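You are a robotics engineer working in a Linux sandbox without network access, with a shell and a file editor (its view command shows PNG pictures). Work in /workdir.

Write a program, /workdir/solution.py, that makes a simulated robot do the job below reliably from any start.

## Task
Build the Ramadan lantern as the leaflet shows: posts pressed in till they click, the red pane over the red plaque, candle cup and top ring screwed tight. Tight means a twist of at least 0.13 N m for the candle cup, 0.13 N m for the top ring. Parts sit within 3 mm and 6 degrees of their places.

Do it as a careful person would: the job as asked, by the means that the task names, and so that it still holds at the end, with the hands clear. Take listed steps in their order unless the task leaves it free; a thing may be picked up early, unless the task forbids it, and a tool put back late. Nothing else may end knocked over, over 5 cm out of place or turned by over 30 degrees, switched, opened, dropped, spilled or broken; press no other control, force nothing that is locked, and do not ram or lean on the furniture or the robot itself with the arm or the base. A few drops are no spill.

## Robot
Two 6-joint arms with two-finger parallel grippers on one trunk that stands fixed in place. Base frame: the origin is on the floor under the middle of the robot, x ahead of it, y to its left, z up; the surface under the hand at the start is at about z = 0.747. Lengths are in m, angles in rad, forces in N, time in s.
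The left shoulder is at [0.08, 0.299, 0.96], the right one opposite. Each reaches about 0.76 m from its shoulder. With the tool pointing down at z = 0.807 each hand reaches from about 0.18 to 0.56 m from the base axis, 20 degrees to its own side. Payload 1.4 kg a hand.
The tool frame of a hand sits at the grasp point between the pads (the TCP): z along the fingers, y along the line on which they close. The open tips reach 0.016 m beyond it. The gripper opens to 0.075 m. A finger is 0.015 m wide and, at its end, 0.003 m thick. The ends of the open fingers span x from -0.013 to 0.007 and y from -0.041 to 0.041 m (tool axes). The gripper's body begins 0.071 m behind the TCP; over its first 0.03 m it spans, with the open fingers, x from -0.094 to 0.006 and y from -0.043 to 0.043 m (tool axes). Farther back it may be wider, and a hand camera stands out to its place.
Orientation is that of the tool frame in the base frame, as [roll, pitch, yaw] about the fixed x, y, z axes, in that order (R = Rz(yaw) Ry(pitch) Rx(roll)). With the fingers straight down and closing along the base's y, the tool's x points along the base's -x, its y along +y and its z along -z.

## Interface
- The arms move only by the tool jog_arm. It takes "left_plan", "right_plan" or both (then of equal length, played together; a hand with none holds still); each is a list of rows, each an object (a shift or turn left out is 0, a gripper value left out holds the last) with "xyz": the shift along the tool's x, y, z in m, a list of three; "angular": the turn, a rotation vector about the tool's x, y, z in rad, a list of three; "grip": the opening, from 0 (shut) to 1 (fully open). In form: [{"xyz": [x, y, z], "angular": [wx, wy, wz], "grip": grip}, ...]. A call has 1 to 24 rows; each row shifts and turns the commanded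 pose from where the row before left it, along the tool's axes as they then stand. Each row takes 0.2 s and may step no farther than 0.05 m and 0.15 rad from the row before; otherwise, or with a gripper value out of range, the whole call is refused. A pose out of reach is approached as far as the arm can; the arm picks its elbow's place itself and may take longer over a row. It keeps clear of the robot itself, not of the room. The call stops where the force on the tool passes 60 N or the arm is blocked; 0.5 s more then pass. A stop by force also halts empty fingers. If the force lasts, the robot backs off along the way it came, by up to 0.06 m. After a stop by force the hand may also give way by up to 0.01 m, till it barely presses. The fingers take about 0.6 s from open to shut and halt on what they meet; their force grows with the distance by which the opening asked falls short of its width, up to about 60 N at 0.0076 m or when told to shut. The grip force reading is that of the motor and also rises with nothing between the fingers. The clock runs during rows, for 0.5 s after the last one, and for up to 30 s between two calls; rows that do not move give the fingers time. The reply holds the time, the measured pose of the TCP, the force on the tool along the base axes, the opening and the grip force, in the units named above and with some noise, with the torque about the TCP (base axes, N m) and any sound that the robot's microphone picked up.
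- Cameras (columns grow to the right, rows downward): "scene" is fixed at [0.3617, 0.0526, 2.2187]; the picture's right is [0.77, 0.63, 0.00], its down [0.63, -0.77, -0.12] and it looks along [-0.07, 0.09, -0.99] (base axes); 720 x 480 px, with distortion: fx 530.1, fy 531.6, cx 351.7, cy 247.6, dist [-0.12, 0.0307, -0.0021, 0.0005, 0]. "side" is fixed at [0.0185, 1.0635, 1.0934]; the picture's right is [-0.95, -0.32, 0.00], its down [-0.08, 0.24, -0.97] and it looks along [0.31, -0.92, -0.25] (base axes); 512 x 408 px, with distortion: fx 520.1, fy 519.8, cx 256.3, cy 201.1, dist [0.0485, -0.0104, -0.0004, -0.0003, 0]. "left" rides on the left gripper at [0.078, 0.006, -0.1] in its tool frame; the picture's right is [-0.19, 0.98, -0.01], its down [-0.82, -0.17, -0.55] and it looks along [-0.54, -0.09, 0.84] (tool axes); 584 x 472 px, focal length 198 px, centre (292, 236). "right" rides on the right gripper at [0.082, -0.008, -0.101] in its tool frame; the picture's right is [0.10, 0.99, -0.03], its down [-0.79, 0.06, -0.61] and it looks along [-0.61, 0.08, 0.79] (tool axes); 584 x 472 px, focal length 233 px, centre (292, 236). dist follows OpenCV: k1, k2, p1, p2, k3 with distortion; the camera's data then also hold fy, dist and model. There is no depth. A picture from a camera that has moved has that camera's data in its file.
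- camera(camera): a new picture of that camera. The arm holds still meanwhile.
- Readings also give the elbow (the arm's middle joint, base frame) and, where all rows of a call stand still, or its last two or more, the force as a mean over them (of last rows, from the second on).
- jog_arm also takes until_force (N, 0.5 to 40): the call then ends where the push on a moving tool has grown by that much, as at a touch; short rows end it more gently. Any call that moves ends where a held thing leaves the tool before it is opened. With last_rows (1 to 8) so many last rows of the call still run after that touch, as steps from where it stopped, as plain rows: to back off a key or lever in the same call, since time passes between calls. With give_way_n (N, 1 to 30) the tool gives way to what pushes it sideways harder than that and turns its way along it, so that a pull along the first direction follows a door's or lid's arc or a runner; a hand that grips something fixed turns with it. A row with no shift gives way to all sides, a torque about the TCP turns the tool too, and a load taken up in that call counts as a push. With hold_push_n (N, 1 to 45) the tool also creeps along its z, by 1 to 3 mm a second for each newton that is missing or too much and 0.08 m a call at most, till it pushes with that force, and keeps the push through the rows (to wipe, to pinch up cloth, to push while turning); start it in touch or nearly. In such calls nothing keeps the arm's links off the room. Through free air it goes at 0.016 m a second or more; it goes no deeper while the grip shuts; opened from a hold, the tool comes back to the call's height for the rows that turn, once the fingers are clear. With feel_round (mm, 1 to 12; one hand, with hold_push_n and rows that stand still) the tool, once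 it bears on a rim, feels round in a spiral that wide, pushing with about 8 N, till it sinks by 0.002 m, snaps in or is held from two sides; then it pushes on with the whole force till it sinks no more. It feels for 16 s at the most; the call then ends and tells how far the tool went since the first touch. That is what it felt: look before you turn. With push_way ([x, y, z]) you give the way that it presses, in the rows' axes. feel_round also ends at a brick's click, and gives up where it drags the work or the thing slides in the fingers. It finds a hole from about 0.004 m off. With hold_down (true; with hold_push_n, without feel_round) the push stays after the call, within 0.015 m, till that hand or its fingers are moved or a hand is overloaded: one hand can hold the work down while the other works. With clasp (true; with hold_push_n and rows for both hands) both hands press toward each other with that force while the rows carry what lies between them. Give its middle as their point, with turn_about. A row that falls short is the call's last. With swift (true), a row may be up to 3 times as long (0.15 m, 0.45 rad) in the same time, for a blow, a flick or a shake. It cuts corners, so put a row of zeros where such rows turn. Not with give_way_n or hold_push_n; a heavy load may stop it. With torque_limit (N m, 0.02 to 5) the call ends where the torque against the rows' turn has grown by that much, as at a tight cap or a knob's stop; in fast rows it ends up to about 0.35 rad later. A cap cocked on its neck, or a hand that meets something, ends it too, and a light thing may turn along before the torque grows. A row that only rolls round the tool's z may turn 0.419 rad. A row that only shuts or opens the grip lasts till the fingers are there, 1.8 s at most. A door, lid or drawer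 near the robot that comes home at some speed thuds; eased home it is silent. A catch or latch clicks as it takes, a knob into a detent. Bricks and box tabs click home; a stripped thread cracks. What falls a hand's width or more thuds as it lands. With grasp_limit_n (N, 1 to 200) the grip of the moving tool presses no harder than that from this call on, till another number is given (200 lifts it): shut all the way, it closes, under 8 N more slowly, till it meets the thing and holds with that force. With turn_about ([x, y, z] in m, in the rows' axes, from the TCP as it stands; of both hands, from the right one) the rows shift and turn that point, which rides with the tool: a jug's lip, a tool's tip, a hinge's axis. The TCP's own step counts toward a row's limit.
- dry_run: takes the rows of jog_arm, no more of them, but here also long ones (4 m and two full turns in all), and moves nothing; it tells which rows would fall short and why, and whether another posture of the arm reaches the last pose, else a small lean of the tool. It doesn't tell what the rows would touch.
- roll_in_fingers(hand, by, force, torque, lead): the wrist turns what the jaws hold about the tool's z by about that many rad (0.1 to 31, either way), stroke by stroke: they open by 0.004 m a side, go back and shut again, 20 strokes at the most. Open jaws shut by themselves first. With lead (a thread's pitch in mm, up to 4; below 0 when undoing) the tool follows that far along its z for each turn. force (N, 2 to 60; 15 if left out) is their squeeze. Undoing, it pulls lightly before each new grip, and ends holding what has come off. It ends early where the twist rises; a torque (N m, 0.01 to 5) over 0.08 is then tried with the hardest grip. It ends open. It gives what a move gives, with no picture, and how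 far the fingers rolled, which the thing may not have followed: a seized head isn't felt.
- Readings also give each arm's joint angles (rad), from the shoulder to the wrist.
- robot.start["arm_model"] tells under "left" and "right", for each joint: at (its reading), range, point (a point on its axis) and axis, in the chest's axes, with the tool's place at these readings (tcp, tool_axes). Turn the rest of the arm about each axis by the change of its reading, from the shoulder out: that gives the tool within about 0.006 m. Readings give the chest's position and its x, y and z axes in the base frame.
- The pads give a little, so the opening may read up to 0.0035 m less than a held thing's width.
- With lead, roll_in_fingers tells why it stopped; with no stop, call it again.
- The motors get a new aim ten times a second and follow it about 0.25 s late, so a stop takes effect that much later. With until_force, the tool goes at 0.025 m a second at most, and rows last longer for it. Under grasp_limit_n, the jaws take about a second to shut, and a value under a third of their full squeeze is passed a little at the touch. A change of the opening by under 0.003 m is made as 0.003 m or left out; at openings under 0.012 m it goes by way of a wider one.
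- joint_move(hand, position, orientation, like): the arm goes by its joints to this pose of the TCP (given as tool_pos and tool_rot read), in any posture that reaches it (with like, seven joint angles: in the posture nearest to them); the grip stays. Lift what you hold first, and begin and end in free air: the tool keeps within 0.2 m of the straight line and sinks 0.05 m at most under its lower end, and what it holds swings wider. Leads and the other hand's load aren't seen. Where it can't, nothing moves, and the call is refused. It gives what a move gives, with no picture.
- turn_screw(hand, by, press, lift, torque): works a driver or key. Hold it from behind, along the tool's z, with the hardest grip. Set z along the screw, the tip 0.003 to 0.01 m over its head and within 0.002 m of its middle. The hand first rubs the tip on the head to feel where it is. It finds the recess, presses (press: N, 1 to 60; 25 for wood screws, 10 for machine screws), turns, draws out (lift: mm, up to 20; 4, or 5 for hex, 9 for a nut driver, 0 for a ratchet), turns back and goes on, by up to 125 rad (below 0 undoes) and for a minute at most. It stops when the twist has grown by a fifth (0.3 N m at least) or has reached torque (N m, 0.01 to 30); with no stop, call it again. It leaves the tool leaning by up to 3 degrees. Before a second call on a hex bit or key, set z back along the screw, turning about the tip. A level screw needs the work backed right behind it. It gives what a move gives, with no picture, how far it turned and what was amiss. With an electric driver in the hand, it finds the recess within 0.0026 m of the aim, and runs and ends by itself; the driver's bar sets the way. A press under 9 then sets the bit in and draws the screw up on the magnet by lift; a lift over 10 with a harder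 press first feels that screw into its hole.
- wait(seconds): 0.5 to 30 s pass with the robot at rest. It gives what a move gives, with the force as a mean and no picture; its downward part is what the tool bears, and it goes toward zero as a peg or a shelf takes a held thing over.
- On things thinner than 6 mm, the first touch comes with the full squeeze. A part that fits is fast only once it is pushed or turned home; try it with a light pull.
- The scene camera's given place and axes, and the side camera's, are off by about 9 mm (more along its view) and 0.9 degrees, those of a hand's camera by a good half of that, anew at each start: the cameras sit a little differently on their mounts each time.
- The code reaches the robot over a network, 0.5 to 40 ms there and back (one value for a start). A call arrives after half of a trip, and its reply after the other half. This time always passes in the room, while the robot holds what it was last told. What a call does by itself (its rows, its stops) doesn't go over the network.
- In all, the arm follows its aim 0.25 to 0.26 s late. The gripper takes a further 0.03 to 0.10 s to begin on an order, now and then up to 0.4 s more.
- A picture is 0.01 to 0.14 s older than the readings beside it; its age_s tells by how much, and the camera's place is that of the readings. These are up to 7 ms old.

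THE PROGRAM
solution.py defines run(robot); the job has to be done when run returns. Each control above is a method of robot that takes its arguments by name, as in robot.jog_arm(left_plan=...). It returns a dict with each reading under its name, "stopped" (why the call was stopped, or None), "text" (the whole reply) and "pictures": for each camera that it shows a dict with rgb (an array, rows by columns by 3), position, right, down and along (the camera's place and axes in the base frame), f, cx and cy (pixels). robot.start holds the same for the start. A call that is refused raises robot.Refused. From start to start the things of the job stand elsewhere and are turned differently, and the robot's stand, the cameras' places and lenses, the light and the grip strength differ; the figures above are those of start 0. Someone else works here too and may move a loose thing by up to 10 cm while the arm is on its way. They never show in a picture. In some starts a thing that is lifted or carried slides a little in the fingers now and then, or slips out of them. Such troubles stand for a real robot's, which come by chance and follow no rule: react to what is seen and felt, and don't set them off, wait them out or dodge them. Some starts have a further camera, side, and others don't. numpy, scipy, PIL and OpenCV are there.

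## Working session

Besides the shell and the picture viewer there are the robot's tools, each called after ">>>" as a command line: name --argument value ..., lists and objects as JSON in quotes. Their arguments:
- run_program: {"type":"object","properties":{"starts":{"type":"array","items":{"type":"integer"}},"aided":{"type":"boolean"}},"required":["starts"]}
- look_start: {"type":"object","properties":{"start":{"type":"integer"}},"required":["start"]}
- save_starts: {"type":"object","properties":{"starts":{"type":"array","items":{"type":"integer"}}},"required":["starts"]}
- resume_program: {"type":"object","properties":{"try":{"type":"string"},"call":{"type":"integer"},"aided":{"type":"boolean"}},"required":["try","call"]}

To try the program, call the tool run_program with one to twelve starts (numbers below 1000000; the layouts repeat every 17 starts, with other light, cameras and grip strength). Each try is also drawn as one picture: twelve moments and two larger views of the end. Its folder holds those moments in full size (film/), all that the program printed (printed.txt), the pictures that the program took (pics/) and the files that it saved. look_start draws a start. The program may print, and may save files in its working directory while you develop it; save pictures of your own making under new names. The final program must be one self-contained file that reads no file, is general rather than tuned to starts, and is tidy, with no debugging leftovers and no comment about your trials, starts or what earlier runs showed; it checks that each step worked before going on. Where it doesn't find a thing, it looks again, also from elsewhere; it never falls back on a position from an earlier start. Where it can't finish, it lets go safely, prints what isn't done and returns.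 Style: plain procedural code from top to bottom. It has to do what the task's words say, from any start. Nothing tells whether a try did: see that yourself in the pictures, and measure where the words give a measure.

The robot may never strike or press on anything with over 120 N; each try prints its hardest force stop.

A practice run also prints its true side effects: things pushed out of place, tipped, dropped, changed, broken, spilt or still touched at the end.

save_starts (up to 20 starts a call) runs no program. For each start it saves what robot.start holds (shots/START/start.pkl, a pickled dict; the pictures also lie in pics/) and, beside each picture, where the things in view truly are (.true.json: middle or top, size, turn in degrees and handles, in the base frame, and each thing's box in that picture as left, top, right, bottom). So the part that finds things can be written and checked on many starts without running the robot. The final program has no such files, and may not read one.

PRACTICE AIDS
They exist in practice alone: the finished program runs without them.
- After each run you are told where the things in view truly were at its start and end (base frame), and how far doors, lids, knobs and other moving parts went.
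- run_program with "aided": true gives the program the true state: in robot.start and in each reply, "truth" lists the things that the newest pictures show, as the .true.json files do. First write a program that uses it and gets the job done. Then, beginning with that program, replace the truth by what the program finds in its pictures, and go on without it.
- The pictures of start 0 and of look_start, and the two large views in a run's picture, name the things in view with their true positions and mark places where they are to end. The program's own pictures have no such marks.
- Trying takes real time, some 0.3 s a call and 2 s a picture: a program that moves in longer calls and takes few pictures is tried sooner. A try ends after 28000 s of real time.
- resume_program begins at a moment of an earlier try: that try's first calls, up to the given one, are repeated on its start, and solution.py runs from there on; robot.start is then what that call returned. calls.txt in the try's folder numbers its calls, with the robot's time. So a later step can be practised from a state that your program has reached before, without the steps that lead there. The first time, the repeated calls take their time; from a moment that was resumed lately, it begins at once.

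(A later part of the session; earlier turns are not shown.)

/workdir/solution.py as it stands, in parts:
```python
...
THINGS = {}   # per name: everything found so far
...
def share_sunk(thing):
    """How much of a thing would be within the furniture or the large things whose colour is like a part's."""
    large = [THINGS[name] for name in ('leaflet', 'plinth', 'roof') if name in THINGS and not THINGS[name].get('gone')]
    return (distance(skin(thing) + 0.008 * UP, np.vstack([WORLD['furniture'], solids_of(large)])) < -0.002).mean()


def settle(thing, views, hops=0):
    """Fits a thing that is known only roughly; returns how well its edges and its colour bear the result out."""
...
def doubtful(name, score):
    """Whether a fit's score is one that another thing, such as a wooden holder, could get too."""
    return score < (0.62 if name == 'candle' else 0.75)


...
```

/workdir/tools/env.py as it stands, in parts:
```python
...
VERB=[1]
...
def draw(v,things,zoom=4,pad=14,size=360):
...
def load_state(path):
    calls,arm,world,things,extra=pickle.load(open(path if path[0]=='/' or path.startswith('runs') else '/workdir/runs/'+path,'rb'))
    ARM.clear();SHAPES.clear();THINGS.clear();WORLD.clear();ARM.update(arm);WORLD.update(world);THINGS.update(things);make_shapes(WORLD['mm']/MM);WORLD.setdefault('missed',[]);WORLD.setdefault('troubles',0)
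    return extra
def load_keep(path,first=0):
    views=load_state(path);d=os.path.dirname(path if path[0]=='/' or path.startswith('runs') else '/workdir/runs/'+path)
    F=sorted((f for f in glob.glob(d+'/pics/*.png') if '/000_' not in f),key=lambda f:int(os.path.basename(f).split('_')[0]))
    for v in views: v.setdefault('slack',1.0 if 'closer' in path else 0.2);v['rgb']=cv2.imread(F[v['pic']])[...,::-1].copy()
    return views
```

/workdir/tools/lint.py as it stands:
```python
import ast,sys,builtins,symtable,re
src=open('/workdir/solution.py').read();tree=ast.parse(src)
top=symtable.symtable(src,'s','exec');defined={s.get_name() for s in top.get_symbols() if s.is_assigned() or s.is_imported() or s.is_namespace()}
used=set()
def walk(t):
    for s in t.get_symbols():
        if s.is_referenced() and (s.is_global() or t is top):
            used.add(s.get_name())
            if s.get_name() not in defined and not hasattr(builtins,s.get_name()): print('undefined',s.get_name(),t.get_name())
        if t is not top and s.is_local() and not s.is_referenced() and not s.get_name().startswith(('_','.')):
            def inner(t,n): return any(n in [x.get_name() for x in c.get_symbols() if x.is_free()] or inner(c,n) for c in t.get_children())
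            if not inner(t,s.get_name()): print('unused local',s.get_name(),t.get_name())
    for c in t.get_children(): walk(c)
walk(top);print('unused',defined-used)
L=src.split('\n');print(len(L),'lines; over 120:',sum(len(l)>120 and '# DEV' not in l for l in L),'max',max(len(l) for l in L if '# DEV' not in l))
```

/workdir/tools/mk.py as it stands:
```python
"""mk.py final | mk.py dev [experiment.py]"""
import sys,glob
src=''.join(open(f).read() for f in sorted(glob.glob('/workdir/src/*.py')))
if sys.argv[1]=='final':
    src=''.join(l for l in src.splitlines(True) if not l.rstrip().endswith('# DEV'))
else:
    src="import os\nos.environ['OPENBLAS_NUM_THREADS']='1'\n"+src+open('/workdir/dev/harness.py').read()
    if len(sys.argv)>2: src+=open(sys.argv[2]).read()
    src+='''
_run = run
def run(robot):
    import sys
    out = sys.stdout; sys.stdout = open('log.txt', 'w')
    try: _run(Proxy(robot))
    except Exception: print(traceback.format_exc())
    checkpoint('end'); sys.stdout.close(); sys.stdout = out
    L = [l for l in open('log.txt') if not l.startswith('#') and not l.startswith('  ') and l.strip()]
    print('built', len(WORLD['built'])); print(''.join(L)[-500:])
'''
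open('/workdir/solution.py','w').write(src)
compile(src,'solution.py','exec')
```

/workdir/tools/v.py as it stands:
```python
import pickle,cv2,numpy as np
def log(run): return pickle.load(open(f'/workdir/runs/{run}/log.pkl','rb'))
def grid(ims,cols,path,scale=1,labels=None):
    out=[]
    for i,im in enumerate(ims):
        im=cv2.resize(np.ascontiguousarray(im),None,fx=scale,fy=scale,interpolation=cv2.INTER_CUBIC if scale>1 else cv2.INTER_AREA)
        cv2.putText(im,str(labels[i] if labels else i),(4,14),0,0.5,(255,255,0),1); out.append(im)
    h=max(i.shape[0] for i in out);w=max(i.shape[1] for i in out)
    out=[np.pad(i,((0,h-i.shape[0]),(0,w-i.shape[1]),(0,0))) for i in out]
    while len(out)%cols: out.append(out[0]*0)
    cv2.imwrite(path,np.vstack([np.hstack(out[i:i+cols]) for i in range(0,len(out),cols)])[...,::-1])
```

```bash
cd /workdir && diff -r view/src_052 src; cat > tools/w27.py <<'EOF'
exec(open('/workdir/tools/env.py').read())
VERB[0]=0
for f,n in (('051_start204/keep_0075_closeryellow','yellow'),('051_start204/keep_0121_closeryellow','yellow'),('051_start199/keep_0051_closeryellow','yellow'),('051_start200/keep_0409_closeryellow','yellow'),('051_start201/keep_0137_closerblue','blue'),('051_start201/keep_0273_closerred','red'),('051_start199/keep_0139_closergreen','green'),('050_start203/keep_0758_closerred','red')):
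    views=load_keep(f+'.pkl'); th=THINGS[n]; s=settle(th,views,hops=20); print(f,'score %.2f sunk %.2f'%(s,share_sunk(th)),'rejected' if doubtful(n,s) else 'kept')
EOF
python3 tools/w27.py; python3 tools/mk.py final && python3 tools/lint.py | grep -v "unused local"; grep -n "note(\|keep(\|brief(\|tell(\|checkpoint\|DEV\|open(\|truth\|pickle" solution.py; grep -n "^import\|^from" solution.py; grep -n -i "#.*\(start [0-9]\|trial\|earlier run\|layout\)" solution.py
```

```text
diff -r view/src_052/h_steps.py src/h_steps.py
319c319
<     """Sets the load into the mouth of its seat."""
---
>     """Sets the load into the mouth of its seat, trying round it in a spiral that is wider after a trouble."""
321c321
<     mouth = DEPTH[thing['kind']] * WORLD['mm']
---
>     mouth, spiral = DEPTH[thing['kind']] * WORLD['mm'], (1 + (WORLD['troubles'] - thing['taken']) % 3) * MM / 2
327c327
<         aside = shift(*rz(2.4 * tries)[:, 0] * 0.5 * MM * np.sqrt(tries)) @ seat
---
>         aside = shift(*rz(2.4 * tries)[:, 0] * spiral * np.sqrt(tries)) @ seat
051_start204/keep_0075_closeryellow score 0.51 sunk 0.11 rejected
051_start204/keep_0121_closeryellow score 0.35 sunk 0.37 rejected
051_start199/keep_0051_closeryellow score 1.10 sunk 0.00 kept
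051_start200/keep_0409_closeryellow score 1.02 sunk 0.04 kept
051_start201/keep_0137_closerblue score 1.14 sunk 0.00 kept
051_start201/keep_0273_closerred score 1.17 sunk 0.00 kept
051_start199/keep_0139_closergreen score 1.05 sunk 0.00 kept
050_start203/keep_0758_closerred score 0.34 sunk 0.13 rejected
unused {'run'}
2290 lines; over 120: 0 max 120
14:from functools import cache
15:from itertools import islice, permutations, product, zip_longest
17:import cv2
18:import numpy as np
19:from scipy.ndimage import maximum_filter1d
20:from scipy.spatial import ConvexHull
21:from scipy.spatial.transform import Rotation
```

```bash
cd /workdir && ls && cat tools/w27.py && cat dev/z15.py && grep -n "share_sunk" -r src | head -20
```

```text
dev
pics
runs
shots
solution.py
src
start0
tools
view
exec(open('/workdir/tools/env.py').read())
VERB[0]=0
for f,n in (('051_start204/keep_0075_closeryellow','yellow'),('051_start204/keep_0121_closeryellow','yellow'),('051_start199/keep_0051_closeryellow','yellow'),('051_start200/keep_0409_closeryellow','yellow'),('051_start201/keep_0137_closerblue','blue'),('051_start201/keep_0273_closerred','red'),('051_start199/keep_0139_closergreen','green'),('050_start203/keep_0758_closerred','red')):
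    views=load_keep(f+'.pkl'); th=THINGS[n]; s=settle(th,views,hops=20); print(f,'score %.2f sunk %.2f'%(s,share_sunk(th)),'rejected' if doubtful(n,s) else 'kept')


def run(robot):
    restore(robot, '044_start203/state_survey.pkl'); n = len(WORLD['furniture']); add_rails(); rails = WORLD['furniture'][n:]
    THINGS.clear()
    restore(robot, '044_start203/state_trouble750.pkl')
    WORLD['furniture'] = np.vstack([WORLD['furniture'], rails]); DEV['retries'] = 5
    persist(mount, 'red')
src/e_finding.py:281:def share_sunk(thing):
src/e_finding.py:300:    return score - 2 * share_sunk(thing) if kind == 'candle' or kind == 'pane' and thing['T'][2, 2] < 0.9 else score
```

```bash
cd /workdir && cat tools/env.py && ls runs/050_start203 && sed -n 1,60p runs/050_start203/log.txt
```

```text
import os
os.environ['OPENBLAS_NUM_THREADS']='1'
import sys,glob,pickle,time
sys.path.insert(0,'/workdir/tools')
from v import grid
for f in sorted(glob.glob('/workdir/src/*.py')): exec(compile(open(f).read(),f,'exec'))
cv2.setNumThreads(1)
np.set_printoptions(precision=2,suppress=True,linewidth=200)
VERB=[1]
def note(*a,level=1):
    if level<=VERB[0]: print(*[round(float(x),3) if isinstance(x,(float,np.floating)) else x for x in a])
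def short(n): return n.replace('lantern ', '').replace(' glass pane', '').replace('corner ', '').replace('candle cup', 'cup').replace('top ', '')
def load_survey(s):
    arm,views=pickle.load(open(sorted(glob.glob(f'/workdir/runs/*_start{s}/survey.pkl'))[0],'rb'))
    ARM.clear();SHAPES.clear();THINGS.clear();WORLD.clear();ARM.update(arm);WORLD['errors']=np.zeros(48)
    for h in HANDS: ARM[h].update(arm_from(np.zeros(24),h))
    WORLD.update(furniture=TRUNK,missed=[],troubles=0,table=0.75)
    for v in views: v['other']=(PARKED[OTHER[v['hand']]],0.075);v['slack']=0.2
    place_views(views);make_shapes(1.0)
    th={}
    for v in views:
        for t in v.pop('truth') or []:
            L=th.setdefault(short(t['name']),[])
            if all(norm(np.array(t['centre'])-u['centre'])>0.01 for u in L): L.append(t)
    return views,th
def load_cal(s):
    views,th=load_survey(s);arm,WORLD['errors'],P=pickle.load(open(f'/workdir/view/cal/{s}.pkl','rb'));[ARM[h].update(arm_from(x,h)) for h,x in zip(HANDS,WORLD['errors'].reshape(2,-1))];place_views(views)
    return views,th,P
def draw(v,things,zoom=4,pad=14,size=360):
    M=[]
    for t in things:
        o=outline(t['kind'],apply(inv(t['T']),v['T'][:3,3]));M.append(apply(t['T'],o[:,:3]))
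    M=np.vstack(M);ok=~hidden(M,v['T'][:3,3],np.vstack([solids_of(things),in_the_way(v,all_but(*things))]))
    uv=project(v,M);a=np.clip(uv.min(0)-pad,0,[570,460]).astype(int);b=np.clip(uv.max(0)+pad,a+8,[584,472]).astype(int)
    zoom=size/max(b-a)
    im=cv2.resize((255*(v['rgb'][a[1]:b[1],a[0]:b[0]]/255.)**0.8).astype(np.uint8),None,fx=zoom,fy=zoom,interpolation=cv2.INTER_CUBIC)
    for p in (uv[ok]-a+0.5)*zoom-0.5:
        if np.abs(p).max()<5000: cv2.circle(im,tuple(np.round(p*16).astype(int)),12,(0,255,255),-1,cv2.LINE_AA,4)
    return im[::-1,::-1]
def load_stage(s,tag='p'):
    views,th,P=load_cal(s);a,w,t=pickle.load(open(f'/workdir/view/cal/{tag}{s}.pkl','rb'))[:3];ARM.update(a);WORLD.update(w);THINGS.update(t);place_views(views);make_shapes(w['mm']/MM)
    return views,th,P
def load_state(path):
    calls,arm,world,things,extra=pickle.load(open(path if path[0]=='/' or path.startswith('runs') else '/workdir/runs/'+path,'rb'))
    ARM.clear();SHAPES.clear();THINGS.clear();WORLD.clear();ARM.update(arm);WORLD.update(world);THINGS.update(things);make_shapes(WORLD['mm']/MM);WORLD.setdefault('missed',[]);WORLD.setdefault('troubles',0)
    return extra
def load_keep(path,first=0):
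    views=load_state(path);d=os.path.dirname(path if path[0]=='/' or path.startswith('runs') else '/workdir/runs/'+path)
    F=sorted((f for f in glob.glob(d+'/pics/*.png') if '/000_' not in f),key=lambda f:int(os.path.basename(f).split('_')[0]))
    for v in views: v.setdefault('slack',1.0 if 'closer' in path else 0.2);v['rgb']=cv2.imread(F[v['pic']])[...,::-1].copy()
    return views
calls.txt
film
film.png
keep_0758_closerred.pkl
keep_0763_pregrasp.pkl
keep_0780_measure.pkl
keep_0802_measure.pkl
keep_0807_measure.pkl
keep_0811_measure.pkl
keep_0820_seatedred.pkl
log.txt
pics
printed.txt
solution.py
state_end.pkl
state_overred.pkl
#758 closer red 1.126 [-0.08  2.55 -1.11] [-0.19  0.61  0.33]
#758 option 5.88 right 87.813 [31.25  0.   76.76]
#763 pregrasp 1.137 0.3 [ 0.03 -0.03  0.36]
#767 shut [ 1.02  0.   -0.92] F [-1.   -0.45  3.83] M [0.36, -0.25, 0.11] w 0.002
#768 gripped 0.003 F [ 0.5 -1.5 -2. ] M [-0.04, 0.02, 0.0] w 0.002
#770 handover right [ 0.   -0.   89.48] [-0.45  0.   -0.89]
#780    held 1 0.99 [-1.43 -0.24 -1.38] [0.17 0.92 0.02]
#792 gripped 0.003 F [0.54 0.48 0.73] M [0.01, -0.01, -0.08] w 0.002
#800 == overred: sim 1406s real 171s cpu 41s pics 8
#802    lantern right 0 0.77 [ 0.17 -0.29 -0.82] [0.1  0.41 0.12]
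#802    lantern left 0 0.819 [ 0.71 -0.63  0.16] [ 0.1  -0.    0.02]
#802    held 1 1.031 [ 1.56  0.3  -0.55] [ 0.08 -0.49  0.02]
#807    lantern right 0 0.772 [-0.15 -0.06  0.18] [0.04 0.   0.03]
#807    lantern left 0 0.841 [-1.   -1.35  0.1 ] [-0.07 -0.03 -0.26]
#807    held 0 0.999 [ 0.13 -0.1  -0.19] [-0.    0.09  0.01]
#807    at [-1.86 -1.32  4.85]
#809    tap [-0.12 -0.78 -5.09] F [-0.6  1.1  0.4] M [0.01, 0.06, -0.01] w 0.002
#811    lantern right 0 0.771 [-0.02 -0.   -0.  ] [-0.02  0.01  0.01]
#811    lantern left 0 0.808 [0.15 0.28 0.14] [ 0.12  0.05 -0.  ]
#811    held 0 1.015 [0.01 0.38 0.31] [ 0.04 -0.13 -0.1 ]
#811    seen [ 0.18 -0.38 -4.84]
#812    down [-0.76  0.13 99.39] F [-0.1 -0.8  0.7] M [-0.01, 0.01, -0.01] w 0.002
#813    down [-0.57  0.18 87.  ] F [-0.7  0.3 -0.4] M [-0.02, 0.04, 0.02] w 0.002
#814    down [-0.58 -0.16 60.57] F [-0.3 -0.1  0.9] M [0.0, 0.03, 0.01] w 0.002
#815    down [-1.34  0.26 28.25] F [ 0.4  0.5 -0.1] M [0.01, 0.04, 0.02] w 0.002
#816    down [-2.08  0.52  2.36] F [ 0.1 -1.6  0.7] M [0.12, 0.04, 0.02] w 0.002
#820    lantern right 0 0.749 [ 0.3   0.09 -0.02] [ 0.   -0.12 -0.06]
#820    lantern left 0 0.757 [-0.06  0.1   0.56] [-0.15  0.03  0.18]
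#820 seated red 1.129 [ 0.04  0.21 -0.68] [-0.02 -0.01  0.05]
#820    TRUE [('plinth', [0.305, 0.064, 0.76], 8.0, 0), ('red', [0.312, 0.022, 0.822], -172.0, 180)]
#820 == end: sim 1427s real 212s cpu 45s pics 16
```

```bash
cd /workdir && ls runs/050_start203/pics && sed -n 270,305p src/e_finding.py && cat > tools/w28.py <<'EOF'
exec(open('/workdir/tools/env.py').read())
VERB[0]=0
views=load_state('050_start203/keep_0758_closerred.pkl')
print([ (v['pic'],v['hand']) for v in views])
th=THINGS['red']
print('sunk stored',share_sunk(th), th['T'])
views=load_keep('050_start203/keep_0758_closerred.pkl')
th=THINGS['red']
ims=[draw(v,[th]) for v in views]
s=settle(th,views,hops=20); print(s,share_sunk(th))
ims+=[draw(v,[th]) for v in views]
grid(ims,len(views),'/workdir/view/w28.png')
EOF
python3 tools/w28.py
```

```text
807_right.json
807_right.png
811_right.json
811_right.png
813_right.json
813_right.png
815_right.json
815_right.png
820_right.json
820_right.png
833_left.json
833_left.png
835_left.json
835_left.png
838_left.json
838_left.png
858_right.json
858_right.png
859_right.json
859_right.png
860_left.json
860_left.png
865_right.json
865_right.png
866_left.json
866_left.png
869_right.json
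869_right.png
870_left.json
870_left.png
878_right.json
878_right.png
879_left.json
879_left.png
    moves = [shift(x * MM, 0, 0) for x in (0, -7, 7)] if kind == 'pane' else [pose(rz(k * np.pi / 8)) for k in range(4)]
    return [level @ move for level in levels for move in moves] if kind in ('post', 'pane') else [T]


def find_peg(post, views):
    """Turns a lying post's pose end for end if it is beyond the other end of its shaft that the views show brass."""
    peg = np.vstack([square(2, 3), square(2, 6)]) * WORLD['mm']
    ends = [post['T'] @ about((PEG + POST_TOP) / 2 * WORLD['mm'] * UP, rx(turn)) for turn in (0, np.pi)]
    post['T'] = max(ends, key=lambda T: sum(np.sqrt(tint_at(view, 'brass', apply(T, peg))) for view in views))


def share_sunk(thing):
    """How much of a thing would be within the furniture or the large things whose colour is like a part's."""
    large = [THINGS[name] for name in ('leaflet', 'plinth', 'roof') if name in THINGS and not THINGS[name].get('gone')]
    return (distance(skin(thing) + 0.008 * UP, np.vstack([WORLD['furniture'], solids_of(large)])) < -0.002).mean()


def settle(thing, views, hops=0):
    """Fits a thing that is known only roughly; returns how well its edges and its colour bear the result out."""
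    views, kind, spread, reaches = best_views(thing, views, 8), thing['kind'], (5, 5, 3, 0.3, 0.3, 12), (4, 3, 2)
    if kind == 'ring':
        spread, reaches = (1.5, 1.5, 1.5, 6, 6, 6), (2.5, 2)
    elif kind == 'roof' or thing['T'][2, 2] < 0.9:
        spread, hops = (6, 6, 6, 6, 6, 10), 3 * hops
    starts = likely_poses(thing, views[:5])
    fit_from(starts, [thing], views[:5], spread, (8, 6, 4, 3, 2) if kind in ('plinth', 'roof') else reaches, hops=hops,
             bonus=lambda: contrast(thing, views, 1) / 2 if hops and kind != 'candle' else 0)
    if kind == 'post' and thing['T'][2, 2] < 0.9:
        find_peg(thing, views)
    score = fit([thing], views, spread, (2, 2, 1.5))[0] + contrast(thing, views)
    return score - 2 * share_sunk(thing) if kind == 'candle' or kind == 'pane' and thing['T'][2, 2] < 0.9 else score


def doubtful(name, score):
    """Whether a fit's score is one that another thing, such as a wooden holder, could get too."""
    return score < (0.62 if name == 'candle' else 0.75)
[(0, 'right'), (1, 'right'), (2, 'right')]
sunk stored 0.0 [[-0.07  0.01 -1.    0.39]
 [-1.    0.01  0.07 -0.29]
 [ 0.01  1.    0.01  0.77]
 [ 0.    0.    0.    1.  ]]
0.3398219983488718 0.13043478260869565
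```

View /workdir/view/w28.png

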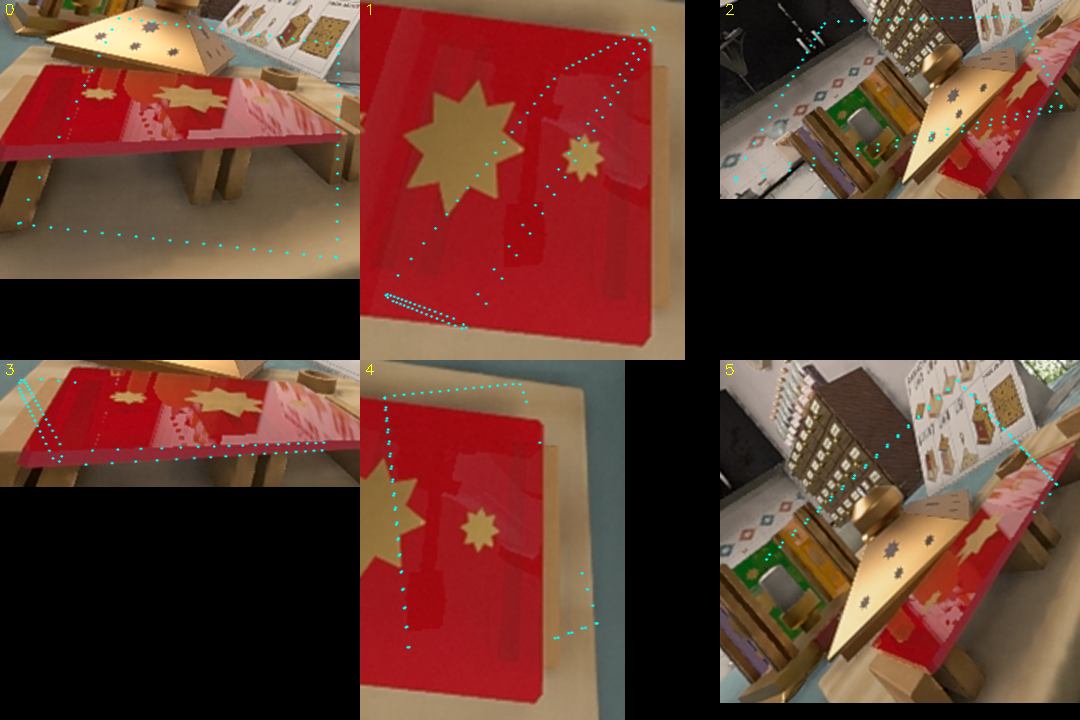

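```bash
cd /workdir && sed -n 745,765p runs/050_start203/calls.txt | cut -c1-160; head -20 runs/050_start203/calls.txt | cut -c1-160
```

```text
745 1261.5 s jog_arm
746 1261.5 s camera
747 1263.9 s jog_arm
748 1263.9 s camera
749 1268.4 s jog_arm
750 1268.4 s camera
751 1269.4 s jog_arm
752 1276.0 s jog_arm
753 1277.5 s jog_arm
754 1277.5 s camera
755 1282.8 s jog_arm
756 1282.8 s camera
757 1285.8 s jog_arm
758 1285.8 s camera
759 1301.3 s jog_arm
760 1302.5 s jog_arm
761 1307.9 s jog_arm
762 1311.6 s jog_arm
763 1311.6 s camera
764 1312.6 s jog_arm
765 1313.7 s jog_arm
1 2.4 s jog_arm
2 4.5 s jog_arm
3 6.4 s jog_arm
4 6.5 s camera
5 9.6 s jog_arm
6 9.6 s camera
7 11.8 s jog_arm
8 11.8 s camera
9 15.1 s jog_arm
10 15.2 s camera
11 18.7 s jog_arm
12 18.7 s camera
13 20.7 s jog_arm
14 20.7 s camera
15 23.8 s jog_arm
16 23.8 s camera
17 27.2 s jog_arm
18 27.2 s camera
19 29.3 s jog_arm
20 29.3 s camera
```

```bash
cd /workdir && cat src/e_finding.py
```

```text
# ---------------------------------------------------------------- finding things by colour and shape

CELL = 0.003
PANE_COLOURS = ('red', 'green', 'blue', 'yellow')
POSTS = ('post 1', 'post 2', 'post 3', 'post 4')
PARTS = ('roof', *POSTS, *PANE_COLOURS, 'candle', 'cup', 'ring')
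LAYERS = np.arange(27) * 2 * CELL
# How each kind can rest on a level top; all but the ring are laid out upright.
RESTS = {kind: [np.eye(3), rx(QUARTER)] for kind in ('post', 'pane', 'candle')}
RESTS.update(plinth=[np.eye(3)], roof=[np.eye(3), rx(2.18)], cup=[np.eye(3), rx(1.1), rx(QUARTER), rx(np.pi)],
             ring=[rx(1.81), rx(1.45) @ rz(0.6), rx(1.45) @ rz(-0.6), np.eye(3)])


def learn_greys(views):
    """Each camera's colour cast, from its own grey fingers."""
    for hand in HANDS:
        own = [view for view in views if view['hand'] == hand]
        fingers = cv2.erode(1 - beside_gripper(own[0], 1), np.ones((25, 25), np.uint8)) > 0
        grey = np.median([np.median(view['rgb'][fingers], axis=0) / np.median(view['rgb'][fingers]) for view in own], 0)
        ARM[hand]['grey'] = (grey / grey.mean()).astype(np.float32)


def likeness(view, colour, rgb):
    """How much some pixels of a view look like a colour, from 0 to 1."""
    r, g, b = np.log(rgb / ARM[view['hand']]['grey'] + 6).transpose(2, 0, 1)
    if colour == 'red':
        value = np.minimum(r - g - 0.45, 2.5 * (r - g) - (r - b)) / 0.5
    elif colour == 'green':
        value = (g - np.maximum(r, b + 0.1)) / 0.3
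    elif colour == 'blue':
        value = (b - g - 0.3) / 0.4
    elif colour == 'white':
        value = np.exp(np.minimum(r, b)) / 200
    else:
        value = np.minimum(r - b - 0.45, 4 * (0.66 * (r - b) - r + g)) / 0.9
    return np.clip(value, 0, 1)


def tint_at(view, colour, points):
    return likeness(view, colour, sample(view['rgb'], project(view, points)[None])).mean()


def seen_on(plane, size, cell, view, picture):
    """A picture as it falls on a plane; rows run along the plane's x, columns along its y."""
    P = (inv(view['T']) @ plane)[:3, [1, 0, 3]] * [cell, cell, 1]
    H = np.array([[view['f'], 0, CENTRE[0]], [0, view['f'], CENTRE[1]], [0, 0, 1]]) @ P
    flat = cv2.warpPerspective(picture, H, (size[1], size[0]), flags=cv2.INTER_LINEAR | cv2.WARP_INVERSE_MAP)
    flat[H[2, 0] * np.arange(size[1]) + H[2, 1] * np.arange(size[0])[:, None] + H[2, 2] < 0.02] = 0
    return flat


def trust_in(view, level):
    """How much each pixel counts: the hand not at all; on a level plane the near ones most, the leaflet not."""
    weight = beside_gripper(view, 4).astype(np.float32)
    if level:
        eye, way = view['T'][:3, 3], rays(view, np.indices((59, 73))[::-1].reshape(2, -1).T * 8 + 3.5)
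        nearness = np.exp(-0.7 * (norm(way[:, :2]) / np.maximum(-way[:, 2], 0.01)) ** 2)
        nearness[hidden(eye + 2 * way, eye, np.vstack([solids_of([THINGS['leaflet']]), view['hands']]))] = 0
        weight *= cv2.resize(nearness.reshape(59, 73).astype(np.float32), SIZE)
    return weight


def below(view, plane, size, cell):
    """The first and last cells of the part of a grid that lies near a view."""
    return np.clip((apply(inv(plane), view['T'][:3, 3])[:2] + [[-0.5], [0.5]]) / cell, 0, size).astype(int)


def mosaic(views, picture_of, planes, size, cell=CELL):
    """The mean of the views' pictures on some planes."""
    total = np.zeros((len(planes), *size, np.atleast_3d(picture_of(views[0])).shape[2] + 1), np.float32)
    for view in views:
        low, high = below(view, planes[0], size, cell)
        if np.all(high > low):
            weight = trust_in(view, planes[0][2, 2] > 0.9)
            weighted = np.dstack([np.atleast_3d(picture_of(view)) * weight[..., None], weight]).astype(np.float32)
            for plane, part in zip(planes, total[:, low[0]:high[0], low[1]:high[1]]):
                part += seen_on(plane @ shift(*low * cell, 0), high - low, cell, view, weighted)
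    return total[..., :-1] / (total[..., -1:] + 0.02)


def bench():
    """The strip of the table in front of the leaflet, as a patch: its corner's pose and its size in cells."""
    corner = THINGS['leaflet']['T'] @ shift(-0.6, -0.42, 0)
    return raised(corner, WORLD['table'] - corner[2, 3]), np.array([400, 170])


def patch_around(point, reach):
    return shift(point[0] - reach, point[1] - reach, WORLD['table']), np.full(2, int(2 * reach / CELL))


def colour_volume(views, colour, patch, heights):
    planes = [raised(patch[0], height) for height in heights]
    return mosaic(views, lambda view: np.sqrt(likeness(view, colour, view['rgb'])), planes, patch[1])[..., 0]


def level_edges(views, patch, height):
    """The level edges at a height, as complex numbers: twice the angle of the edge's normal, and as their
    length how well the views agree on it."""
    plane, size = patch[0] @ shift(-CELL / 4, -CELL / 4, height), patch[1]
    total, count = np.zeros(2 * size, np.complex64), np.full(2 * size, 0.3, np.float32)
    for view in views:
        low, high = below(view, plane, 2 * size, CELL / 2)
        if np.all(high > low + 2):
            flat, weight = (seen_on(plane @ shift(*low * CELL / 2, 0), high - low, CELL / 2, view, picture)
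                            for picture in (np.sqrt(view['rgb'] + np.float32(4)), np.sqrt(trust_in(view, True))))
            twice = sum(np.moveaxis((cv2.Sobel(flat, -1, 0, 1) + 1j * cv2.Sobel(flat, -1, 1, 0)) ** 2, 2, 0))
            weight = cv2.erode(weight, np.ones((5, 5), np.uint8))
            total[low[0]:high[0], low[1]:high[1]] += weight * twice / (np.abs(twice) + 4)
            count[low[0]:high[0], low[1]:high[1]] += weight
    return (total / count).reshape(size[0], 2, size[1], 2).mean((1, 3))


def resting(kind, R):
    """The pose of a part that is turned by R and rests on a level top, with its middle over the origin."""
    thing = {'kind': kind, 'T': pose(R)}
    return pose(R, [*-middle(thing)[:2], -skin(thing)[:, 2].min()])


def best_cells(values, count):
    return np.column_stack(np.unravel_index(np.argsort(-values.ravel())[:count], values.shape))


def look_up(grid, cells, offsets):
    strides = np.array(grid.strides) // grid.itemsize
    return grid.ravel().take((cells @ strides[-2:])[:, None] + offsets.round().astype(int) @ strides, mode='clip')


def best_places(kind, patch, cells, poses, scores):
    """The poses that score best, each at a place of its own that no known thing takes up."""
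    taken, left, places = solids_of(THINGS.values()), np.max(scores, axis=0), []
    while left.max() > 0 and len(places) < 4:
        i = left.argmax()
        rest = poses[np.argmax([row[i] for row in scores])]
        thing = {'kind': kind, 'T': patch[0] @ shift(*cells[i] * CELL, 0) @ rest}
        left[norm(cells - cells[i]) * CELL < 0.018] = 0
        if (distance([middle(thing) + 0.01 * UP], taken)[0] > 0.008
                and (distance(skin(thing), taken) < -0.002).mean() < 0.04
                and distance([middle(thing)], WORLD['furniture'])[0] > -0.004):
            places.append(thing['T'])
    return places


def places_by_body(kind, rests, patch, volume):
    """Where a part would be full of its colour and the space round it not."""
    poses, scores, cells, root = [], [], None, np.sqrt(volume)
    for R in rests:
        rest = {'kind': kind, 'T': resting(kind, R)}
        cloud = np.random.default_rng(0).uniform(skin(rest).min(0) - 0.02, skin(rest).max(0) + 0.02, (30000, 3))
        cloud = cloud[cloud[:, 2] > 0.12 * skin(rest)[:, 2].max()]
        gap = distance(cloud, solids_of([rest]))
        inside, around = cloud[(gap < 0) & (gap > -0.008)][:90], cloud[(gap > 0.006) & (gap < 0.016)][:130]
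        if cells is None:
            layer = volume[int((inside[:, 2].mean() + 0.009) / (2 * CELL))]
            width = 2 * int(np.ptp(inside[:, :2], axis=0).min() / CELL / 2) + 1
            cells = best_cells(cv2.blur(layer, (width, width)) - cv2.blur(layer, (2 * width + 5, 2 * width + 5)), 4000)
        turns = np.arange(24) * np.pi / 12 if R[2, 2] < 0.9 else np.arange(9 if SYMMETRY[kind] else 1) * np.pi / 18
        heights = (0, BOARD, BOARD + RAIL) if kind == 'pane' else (0, BOARD)
        for T in [pose(rz(turn), height * WORLD['mm'] * UP) for turn, height in product(turns, heights)]:
            fill, halo = (look_up(root, cells, apply(T, p)[:, [2, 0, 1]] / CELL / [2, 1, 1]) for p in (inside, around))
            scores.append(fill.mean(1) - np.square(np.square(halo)).mean(1) ** 0.25)
            poses.append(T @ rest['T'])
    return best_places(kind, patch, cells, poses, scores)


def places_by_rim(name, views, patch, edges_at):
    """Where level edges and the colour at them look like a standing pane's or candle's top, or the ring's loop."""
    kind, mm = kind_of(name), WORLD['mm']
    if kind == 'ring':
        marks, heights = np.vstack([hoop(LOOP + k * WIRE, 0) for k in (-1, 0, 1)]), np.array([7, 13, 19]) * mm
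        hanging = pose(rx(QUARTER)) @ shift(0, 0, -LOOP_MIDDLE * mm)
    else:
        marks = edge([-PANE_HALF, 0, 0], [PANE_HALF, 0, 0], 3) if kind == 'pane' else hoop(11, 0)
        heights = np.add([0, BOARD], PANE_TOP if kind == 'pane' else CANDLE_TOP) * mm
        hanging = shift(0, 0, -heights[0])
    width, inward, power = {'pane': (3, 0.7, 1), 'candle': (9, 0.7, 2), 'ring': (13, 1, 1)}[kind]
    tints = colour_volume(views, colour_of(name), patch, heights - 3 * mm)
    layers, poses, scores = list(zip(heights, map(edges_at, heights), tints)), [], []
    cells = best_cells(sum(cv2.blur(np.abs(edges) * tint ** 2, (width, width)) for _, edges, tint in layers),
                       5000 if kind == 'pane' else 30000)
    for height, edges, tint in layers:
        for turn in np.arange(48 if kind == 'pane' else 1) * np.pi / 48:
            offsets, along = (marks[:, :3] @ rz(turn).T)[:, :2] * mm / CELL, marks[:, 3:] @ rz(turn).T
            met = (-look_up(edges, cells, offsets) * (along[:, 0] - 1j * along[:, 1]) ** 2).real.mean(1)
            scores.append(met * look_up(tint, cells, inward * offsets).mean(1) ** power)
            poses.append(pose(rz(turn), height * UP) @ hanging)
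    return best_places(kind, patch, cells, poses, scores)


def colour_of(name):
    return {'candle': 'white'}.get(name, name if name in PANE_COLOURS else 'brass')


def kind_of(name):
    return 'pane' if name in PANE_COLOURS else name.split()[0]


def contrast(thing, views, most=0.3):
    """How much more of its colour a thing shows than what is seen just beside it."""
    own, sums = solids_of([thing]), np.zeros((2, 2))
    for view in views:
        eye, pixels = view['T'][:3, 3], project(view, skin(thing))
        low, high = np.clip([pixels.min(0) - 6, pixels.max(0) + 6], 0, SIZE - 1)
        pixels = np.random.default_rng(0).uniform(low, high, (400, 2))
        near, far = (eye + rays(view, pixels) * (norm(middle(thing) - eye) + more) for more in (0, 0.15))
        free = ~hidden(near, eye, in_the_way(view, all_but(thing)))
        looks = likeness(view, colour_of(thing['name']), sample(view['rgb'], pixels[None], cv2.INTER_LINEAR))[0]
        beside = hidden(far, eye, own, -6 * MM) & ~hidden(far, eye, own, -1.5 * MM)
        sums += [(looks[free & part].sum(), (free & part).sum()) for part in (hidden(far, eye, own), beside)]
    return min(np.subtract(*sums[:, 0] / (sums[:, 1] + 5)), most)


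def gleam(view):
    """How much brassier or brighter each pixel is than its surroundings."""
    looks = np.dstack([255 * likeness(view, 'brass', view['rgb']), view['rgb']]).astype(np.uint8)
    more = looks.astype(np.float32) - cv2.medianBlur(looks, 61)
    shine = cv2.morphologyEx(np.maximum(more[..., 1], 0), cv2.MORPH_TOPHAT, np.ones((7, 7), np.uint8))
    return cv2.GaussianBlur(np.clip(np.maximum(more[..., 0] / 255, shine / 80), 0, 0.6), (0, 0), 1.0)


def most_covering(poses, balls, size, turns, views, maps):
    """By random trial from forty poses, those in which some balls of a size cover the most worth in the views' maps.
    A flat thing can't lie on edge."""
    rng, centre = np.random.default_rng(0), balls.mean(0)
    for spread in 0.82 ** np.arange(12):
        moves = np.tile(np.eye(4), (800, 1, 1))
        moves[:, :3, :3] = Rotation.from_rotvec(rng.normal(0, spread, (800, 3)) * turns).as_matrix()
        moves[:, :3, 3] = rng.normal(0, 0.43 * size * spread, (800, 3)) + centre - moves[:, :3, :3] @ centre
        poses = np.array(poses)[np.arange(800) % 40] @ moves
        worth = -99.0 * (np.abs(poses[:, 2, 0]) > 0.72)
        cloud = balls @ poses[:, :3, :3].transpose(0, 2, 1) + poses[:, None, :3, 3]
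        for view, looks in zip(views, maps):
            pixels = project(view, cloud)
            flat = (pixels @ [1, 1j] * norm(view['T'][:3, 3] - cloud[0, 0]) / view['f']).astype(np.complex64)
            crowding = np.maximum(1 - np.abs(flat[:, None] - flat[:, :, None]) / size, 0).sum(1)
            worth += (sample(looks, pixels, cv2.INTER_LINEAR) / crowding).sum(1)
        poses = poses[np.argsort(-worth)[:40]]
    return poses[::6]


def likely_rings(ring, views):
    """The poses near a rough one in which the ring covers the most brass and the least else."""
    balls = np.vstack([circle(LOOP, 0, 20) @ rx(QUARTER) + LOOP_MIDDLE * UP, *(circle(8, z, 8) for z in (2.8, 9))])
    pivots = apply(ring['T'], LOOP_MIDDLE * WORLD['mm'] * UP), middle(ring)
    poses = [about(pivot, rz(k * np.pi / 10)) @ ring['T'] for pivot in pivots for k in range(20)]
    maps = [gleam(view) - 0.15 for view in views]
    return most_covering(poses, balls * WORLD['mm'], 0.007, [0.15, 0.15, 0.4], views, maps)


def likely_panes(pane, views):
    """The poses near a rough one in which a fallen pane covers the most of its colour and the least else."""
    balls = np.array(list(product(np.linspace(-32, 32, 5), [0], np.linspace(5, PANE_TOP - 5, 7))))
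    poses = [raised(about(middle(pane), rz(k * np.pi / 20)) @ pane['T'], 0.008 * (k % 5)) for k in range(40)]
    maps = [cv2.GaussianBlur(likeness(view, pane['name'], view['rgb']), (0, 0), 3) - 0.35 for view in views]
    return [*most_covering(poses, balls * WORLD['mm'], 0.022, 0.25, views, maps), pane['T']]


def likely_poses(thing, views):
    """A rough pose and those that it is easily mistaken for."""
    T, kind = thing['T'], thing['kind']
    if kind == 'ring':
        return likely_rings(thing, views)
    if T[2, 2] < 0.9 and kind == 'pane':
        return likely_panes(thing, views)
    if T[2, 2] < 0.9:
        return [raised(about(middle(thing), rotmat(turn * T[:3, 1])) @ T @ shift(0, 0, along * MM), height * MM)
                for turn, along, height in product((0, np.pi), (0, -6, 6), (0, 8))]
    levels = [T] + [raised(T, WORLD['table'] + height - T[2, 3]) for height in (0, BOARD * MM)]
    moves = [shift(x * MM, 0, 0) for x in (0, -7, 7)] if kind == 'pane' else [pose(rz(k * np.pi / 8)) for k in range(4)]
    return [level @ move for level in levels for move in moves] if kind in ('post', 'pane') else [T]


def find_peg(post, views):
    """Turns a lying post's pose end for end if it is beyond the other end of its shaft that the views show brass."""
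    peg = np.vstack([square(2, 3), square(2, 6)]) * WORLD['mm']
    ends = [post['T'] @ about((PEG + POST_TOP) / 2 * WORLD['mm'] * UP, rx(turn)) for turn in (0, np.pi)]
    post['T'] = max(ends, key=lambda T: sum(np.sqrt(tint_at(view, 'brass', apply(T, peg))) for view in views))


def share_sunk(thing):
    """How much of a thing would be within the furniture or the large things whose colour is like a part's."""
    large = [THINGS[name] for name in ('leaflet', 'plinth', 'roof') if name in THINGS and not THINGS[name].get('gone')]
    return (distance(skin(thing) + 0.008 * UP, np.vstack([WORLD['furniture'], solids_of(large)])) < -0.002).mean()


def settle(thing, views, hops=0):
    """Fits a thing that is known only roughly; returns how well its edges and its colour bear the result out."""
    views, kind, spread, reaches = best_views(thing, views, 8), thing['kind'], (5, 5, 3, 0.3, 0.3, 12), (4, 3, 2)
    if kind == 'ring':
        spread, reaches = (1.5, 1.5, 1.5, 6, 6, 6), (2.5, 2)
    elif kind == 'roof' or thing['T'][2, 2] < 0.9:
        spread, hops = (6, 6, 6, 6, 6, 10), 3 * hops
    starts = likely_poses(thing, views[:5])
    fit_from(starts, [thing], views[:5], spread, (8, 6, 4, 3, 2) if kind in ('plinth', 'roof') else reaches, hops=hops,
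             bonus=lambda: contrast(thing, views, 1) / 2 if hops and kind != 'candle' else 0)
    if kind == 'post' and thing['T'][2, 2] < 0.9:
        find_peg(thing, views)
    score = fit([thing], views, spread, (2, 2, 1.5))[0] + contrast(thing, views)
    return score - 2 * share_sunk(thing) if kind == 'candle' or kind == 'pane' and thing['T'][2, 2] < 0.9 else score


def doubtful(name, score):
    """Whether a fit's score is one that another thing, such as a wooden holder, could get too."""
    return score < (0.62 if name == 'candle' else 0.75)


def search(name, views, places):
    """Tries a part at some places in turn, and notes the one where it fits best."""
    best = 0.58
    for tries, T in enumerate(places):
        thing = {'name': name, 'kind': kind_of(name), 'T': T}
        score = settle(thing, views)
        note('   try', name, middle(thing) * 1000, score, contrast(thing, best_views(thing, views, 8)), level=2)  # DEV
        thing['score'] = score  # DEV
        if score > best:
            best, THINGS[name] = score, {**thing, 'gone': doubtful(name, score)}
        if name in THINGS and not doubtful(name, best - 0.15 + 0.025 * tries) or tries > 10:
            break


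def find_parts(names, views, patch, fallen=False):
    """Looks for some parts on a patch of the table; returns the names of those that it misses."""
    volume = cache(lambda colour: colour_volume(views, colour, patch, LAYERS) ** 3)
    edges_at = cache(lambda height: level_edges(views, patch, height))
    for name in names:
        THINGS.pop(name, None)
        kind, colour, places = kind_of(name), colour_of(name), []
        rests = [[R] for R in RESTS[kind]] if fallen else [RESTS[kind][:3 if kind == 'ring' else 1]]
        if colour == 'brass' or fallen:
            places += [places_by_body(kind, some, patch, volume(colour)) for some in rests]
        if kind in ('pane', 'candle', 'ring'):
            places.append(places_by_rim(name, views, patch, edges_at))
        search(name, views, [T for row in zip_longest(*places) for T in row if T is not None])
    return [name for name in names if name not in THINGS]


def find_leaflet(views, points):
    """Finds the leaning plane that holds most features, and the page from how they spread in it."""
    points, best = points[(points[:, 2] > WORLD['table'] - 0.04) & (norm(points[:, :2]) < 1.1)], (0, None, None)
    for turn in np.radians(np.arange(-170, -10, 0.5)):
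        R = rz(turn) @ rx(QUARTER - PAGE_LEAN)
        depth = points @ R[:, 2]
        close = np.exp(-((depth - depth[:, None]) / 0.004) ** 2)
        if close.sum(1).max() > best[0]:
            best = (close.sum(1).max(), R, points[close[close.sum(1).argmax()] > 0.3])
    _, R, printed = best
    printed = printed[np.all(np.abs((printed - np.median(printed, 0)) @ R) < [0.3, 0.22, 1], axis=1)]
    normal = np.linalg.svd(printed - printed.mean(0))[2][2]
    R = rotmat(np.cross(R[:, 2], normal) * np.sign(R[:, 2] @ normal)) @ R
    low, high = np.percentile(printed @ R, [2, 98], axis=0)
    page = pose(R, R @ ((low + high) / 2 - [0, PAGE_HEIGHT * MM / 2, 0]))
    leaflet = THINGS['leaflet'] = {'name': 'leaflet', 'kind': 'leaflet', 'T': page @ pose(rx(PAGE_LEAN - QUARTER))}
    views = best_views(leaflet, views, 10)
    for step, reaches in ((0.015, (8, 5, 3)), (0.006, (5, 4, 3, 2))):
        starts = [shift(*R @ [x, y, 0]) @ leaflet['T'] for x, y in product((-step, 0, step), repeat=2)]
        fit_from(starts, [leaflet], views[:6], (10, 10, 1, 0.2, 0.2, 2), reaches, page)
    return fit([leaflet], views, (4, 4, 2, 0.5, 0.5, 1), frame=page)[0] > 0.4


def read_leaflet(views):
    """The panes' colours in the order back, left, right, front, from the leaflet's fifth and sixth picture."""
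    leaflet = THINGS['leaflet']
    page, views = leaflet['T'] @ pose(rx(QUARTER - PAGE_LEAN)), best_views(leaflet, views, 6)
    patches = [page @ shift(x * MM, y * MM, 0) for x, y in ((165, 208), (141, 204), (-154, 66), (-90, 225))]
    colours = np.median(mosaic(views, lambda view: view['rgb'], patches, np.array([12, 18]), MM), axis=(1, 2))
    r, g, b = np.log((colours[:3] + 6) / (colours[3] + 6)).T
    looks = {'green': g - (r + b) / 2, 'blue': b - g, 'yellow': r - (g + b) / 2}
    note('leaflet', looks, level=2)  # DEV
    return (*max(permutations(looks), key=lambda order: sum(looks[c][i] for i, c in enumerate(order))), 'red')


def level_on(thing, views):
    """Turns the frame so that a thing stands level in it, and takes the table's height from its foot."""
    motion = about(thing['T'][:3, 3], rotmat(np.cross(thing['T'][:3, 2], UP)))
    for holder, key in [(arm, 'base') for arm in ARM.values()] + [(other, 'T') for other in THINGS.values()]:
        holder[key] = motion @ holder[key]
    place_views(views)
    WORLD['table'] = thing['T'][2, 3]


def find_plinth(views):
    """Finds the plinth, trying several sizes, and takes the size of all parts from it."""
    tried = []
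    for scale in (0.94, 0.98, 1.02):
        make_shapes(scale)
        if not find_parts(['plinth'], views, bench()):
            plinth = THINGS['plinth']
            for _ in range(3):
                score, growth = fit([plinth], best_views(plinth, views, 16), (4, 4, 4, 0.3, 0.3, 3), growth=0.03)
                make_shapes(WORLD['mm'] / MM * (1 + growth))
            tried.append((score, WORLD['mm'] / MM, plinth))
    if tried:
        note('plinth', [(round(a, 2), round(b, 3)) for a, b, _ in tried], level=2)  # DEV
        _, scale, THINGS['plinth'] = max(tried, key=lambda row: row[0])
        THINGS['plinth']['score'] = _  # DEV
        make_shapes(scale)
    return bool(tried)


def find_blocks(views, height, size, slack, count):
    """Finds the level rectangles of about a size that stand on the bench, such as the boards; returns their solids,
    blunt at the corners and narrower at the foot."""
    corner, cells = bench()[0] @ shift(-0.18, -0.03, 0), bench()[1] + [120, 40]
    edges, found, blocks = level_edges(views, (corner, cells), height), [], []
    half, leeway = (np.array(size) / 2 / CELL).round().astype(int), int(slack / CELL)
    for turn in np.radians(np.arange(-30, 30.1, 0.75)):
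        T = about(np.r_[cells / 2, 0], rz(turn))
        along = cv2.warpAffine((edges * np.exp(-2j * turn)).real, T[[1, 0]][:, [1, 0, 3]], cells[::-1],
                               flags=cv2.INTER_LINEAR | cv2.WARP_INVERSE_MAP)
        lines = [cv2.blur(along, (2 * half[1] - 9, 1)), cv2.blur(-along, (1, 2 * half[0] - 9))]
        near = [np.sqrt(np.maximum(maximum_filter1d(lines[k], 2 * leeway + 1, k), 0)) for k in (0, 1)]
        score = sum(np.roll(near[k], side * half[k], k) for k in (0, 1) for side in (-1, 1)) / 4
        for cell in best_cells(score * (score == maximum_filter1d(score.max(1), 150)[:, None]), count):
            steps = [cell[k] + side * half[k] + np.arange(-leeway, leeway + 1) for k in (0, 1) for side in (-1, 1)]
            cuts = [lines[0][:, cell[1]]] * 2 + [lines[1][cell[0]]] * 2
            sides = [step[cut.take(step, mode='clip').argmax()] for step, cut in zip(steps, cuts)]
            found.append((score[tuple(cell)], apply(corner, apply(T, rectangle(*sides, height / CELL)) * CELL)))
    for score, top in sorted(found, key=lambda pair: -pair[0]):
        if score > 0.48 and len(blocks) < count and all(norm(top.mean(0) - b.mean(0)) > 0.3 for b in blocks):
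            note('block', score, top.mean(0), level=2)  # DEV
            top = np.array([top[k] + 0.14 * height * unit(top[k - n] - top[k]) for k in range(4) for n in (1, 3)])
            blocks.append(np.vstack([top, top + height * (0.8 * (top.mean(0) - top) - UP)]))
    return blocks


def add_rails():
    """Adds to the furniture the four rails of the board on which the panes stand."""
    panes = solids_of(thing for thing in THINGS.values() if thing['kind'] == 'pane')
    for board, y in product(WORLD['blocks'], range(-125, 60, 58)):
        top = pose(rz(bearing(board[2] - board[1])), board[:8].mean(0))
        rail = apply(top, block(30, 90, y, y + 20, 0, RAIL) * WORLD['mm'])
        if distance(rail, panes).min() < 0.06:
            WORLD['furniture'] = np.vstack([WORLD['furniture'], [faces_of(rail)]])


def refit_blocks(point, views):
    """Fits the boards' tops and the tub anew where they come close to a point."""
    for n, corners in enumerate(WORLD['blocks']):
        corners, tub = corners - point, bool(np.ptp(corners[:, 2]) > 0.05)
        marks = np.vstack([rim(corners[:8], 0.006)] + [rim(corners[8:], 0.012)] * tub)
        if norm(marks[:, :2]).min() < 0.05:
            SHAPES['block'] = {'faces': faces_of(corners)[None] + [0, 0, 0, 0.002], 'skin': np.zeros((1, 3)),
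                               'edges': marks[norm(marks[:, :2]) < 0.11]}
            WORLD['furniture'][len(TRUNK) + n] = faces_of(corners - UP)
            starts = [shift(*point + aside) for aside in PART_ASIDE[:7 + 12 * tub]]
            found = {'kind': 'block', 'T': starts[0]}
            score = fit_from(starts, [found], views, (4, 4, 1 + 3 * tub, 0.3, 0.3, 1.5), (5, 4, 3, 2))
            note('block', n, score, (found['T'] - starts[0])[:3, 3] * 1000)  # DEV
            WORLD['furniture'][len(TRUNK) + n] = faces_of(apply(found['T'] if score > 0.4 else starts[0], corners))


def turn_to_plaque(views):
    """Turns the plinth's frame so that the red plaque lies on its -y side; tells whether one side is clearly red."""
    plinth, mm, reds = THINGS['plinth'], WORLD['mm'], []
    for k in range(4):
        spots = apply(plinth['T'] @ pose(rz(k * QUARTER)), np.linspace([-18, -66, 14], [18, -66, 14], 9) * mm)
        seen = [tint_at(view, 'red', spots) for view in views if share_seen(view, spots, THINGS.values()) > 0.8]
        reds.append(sum(seen) / (len(seen) + 1))
    move_to(WORLD['built'], plinth['T'] @ pose(rz(np.argmax(reds) * QUARTER)))
    note('plaque', np.array(reds))  # DEV
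    return max(reds) > 0.1 + 1.5 * sorted(reds)[2]
```

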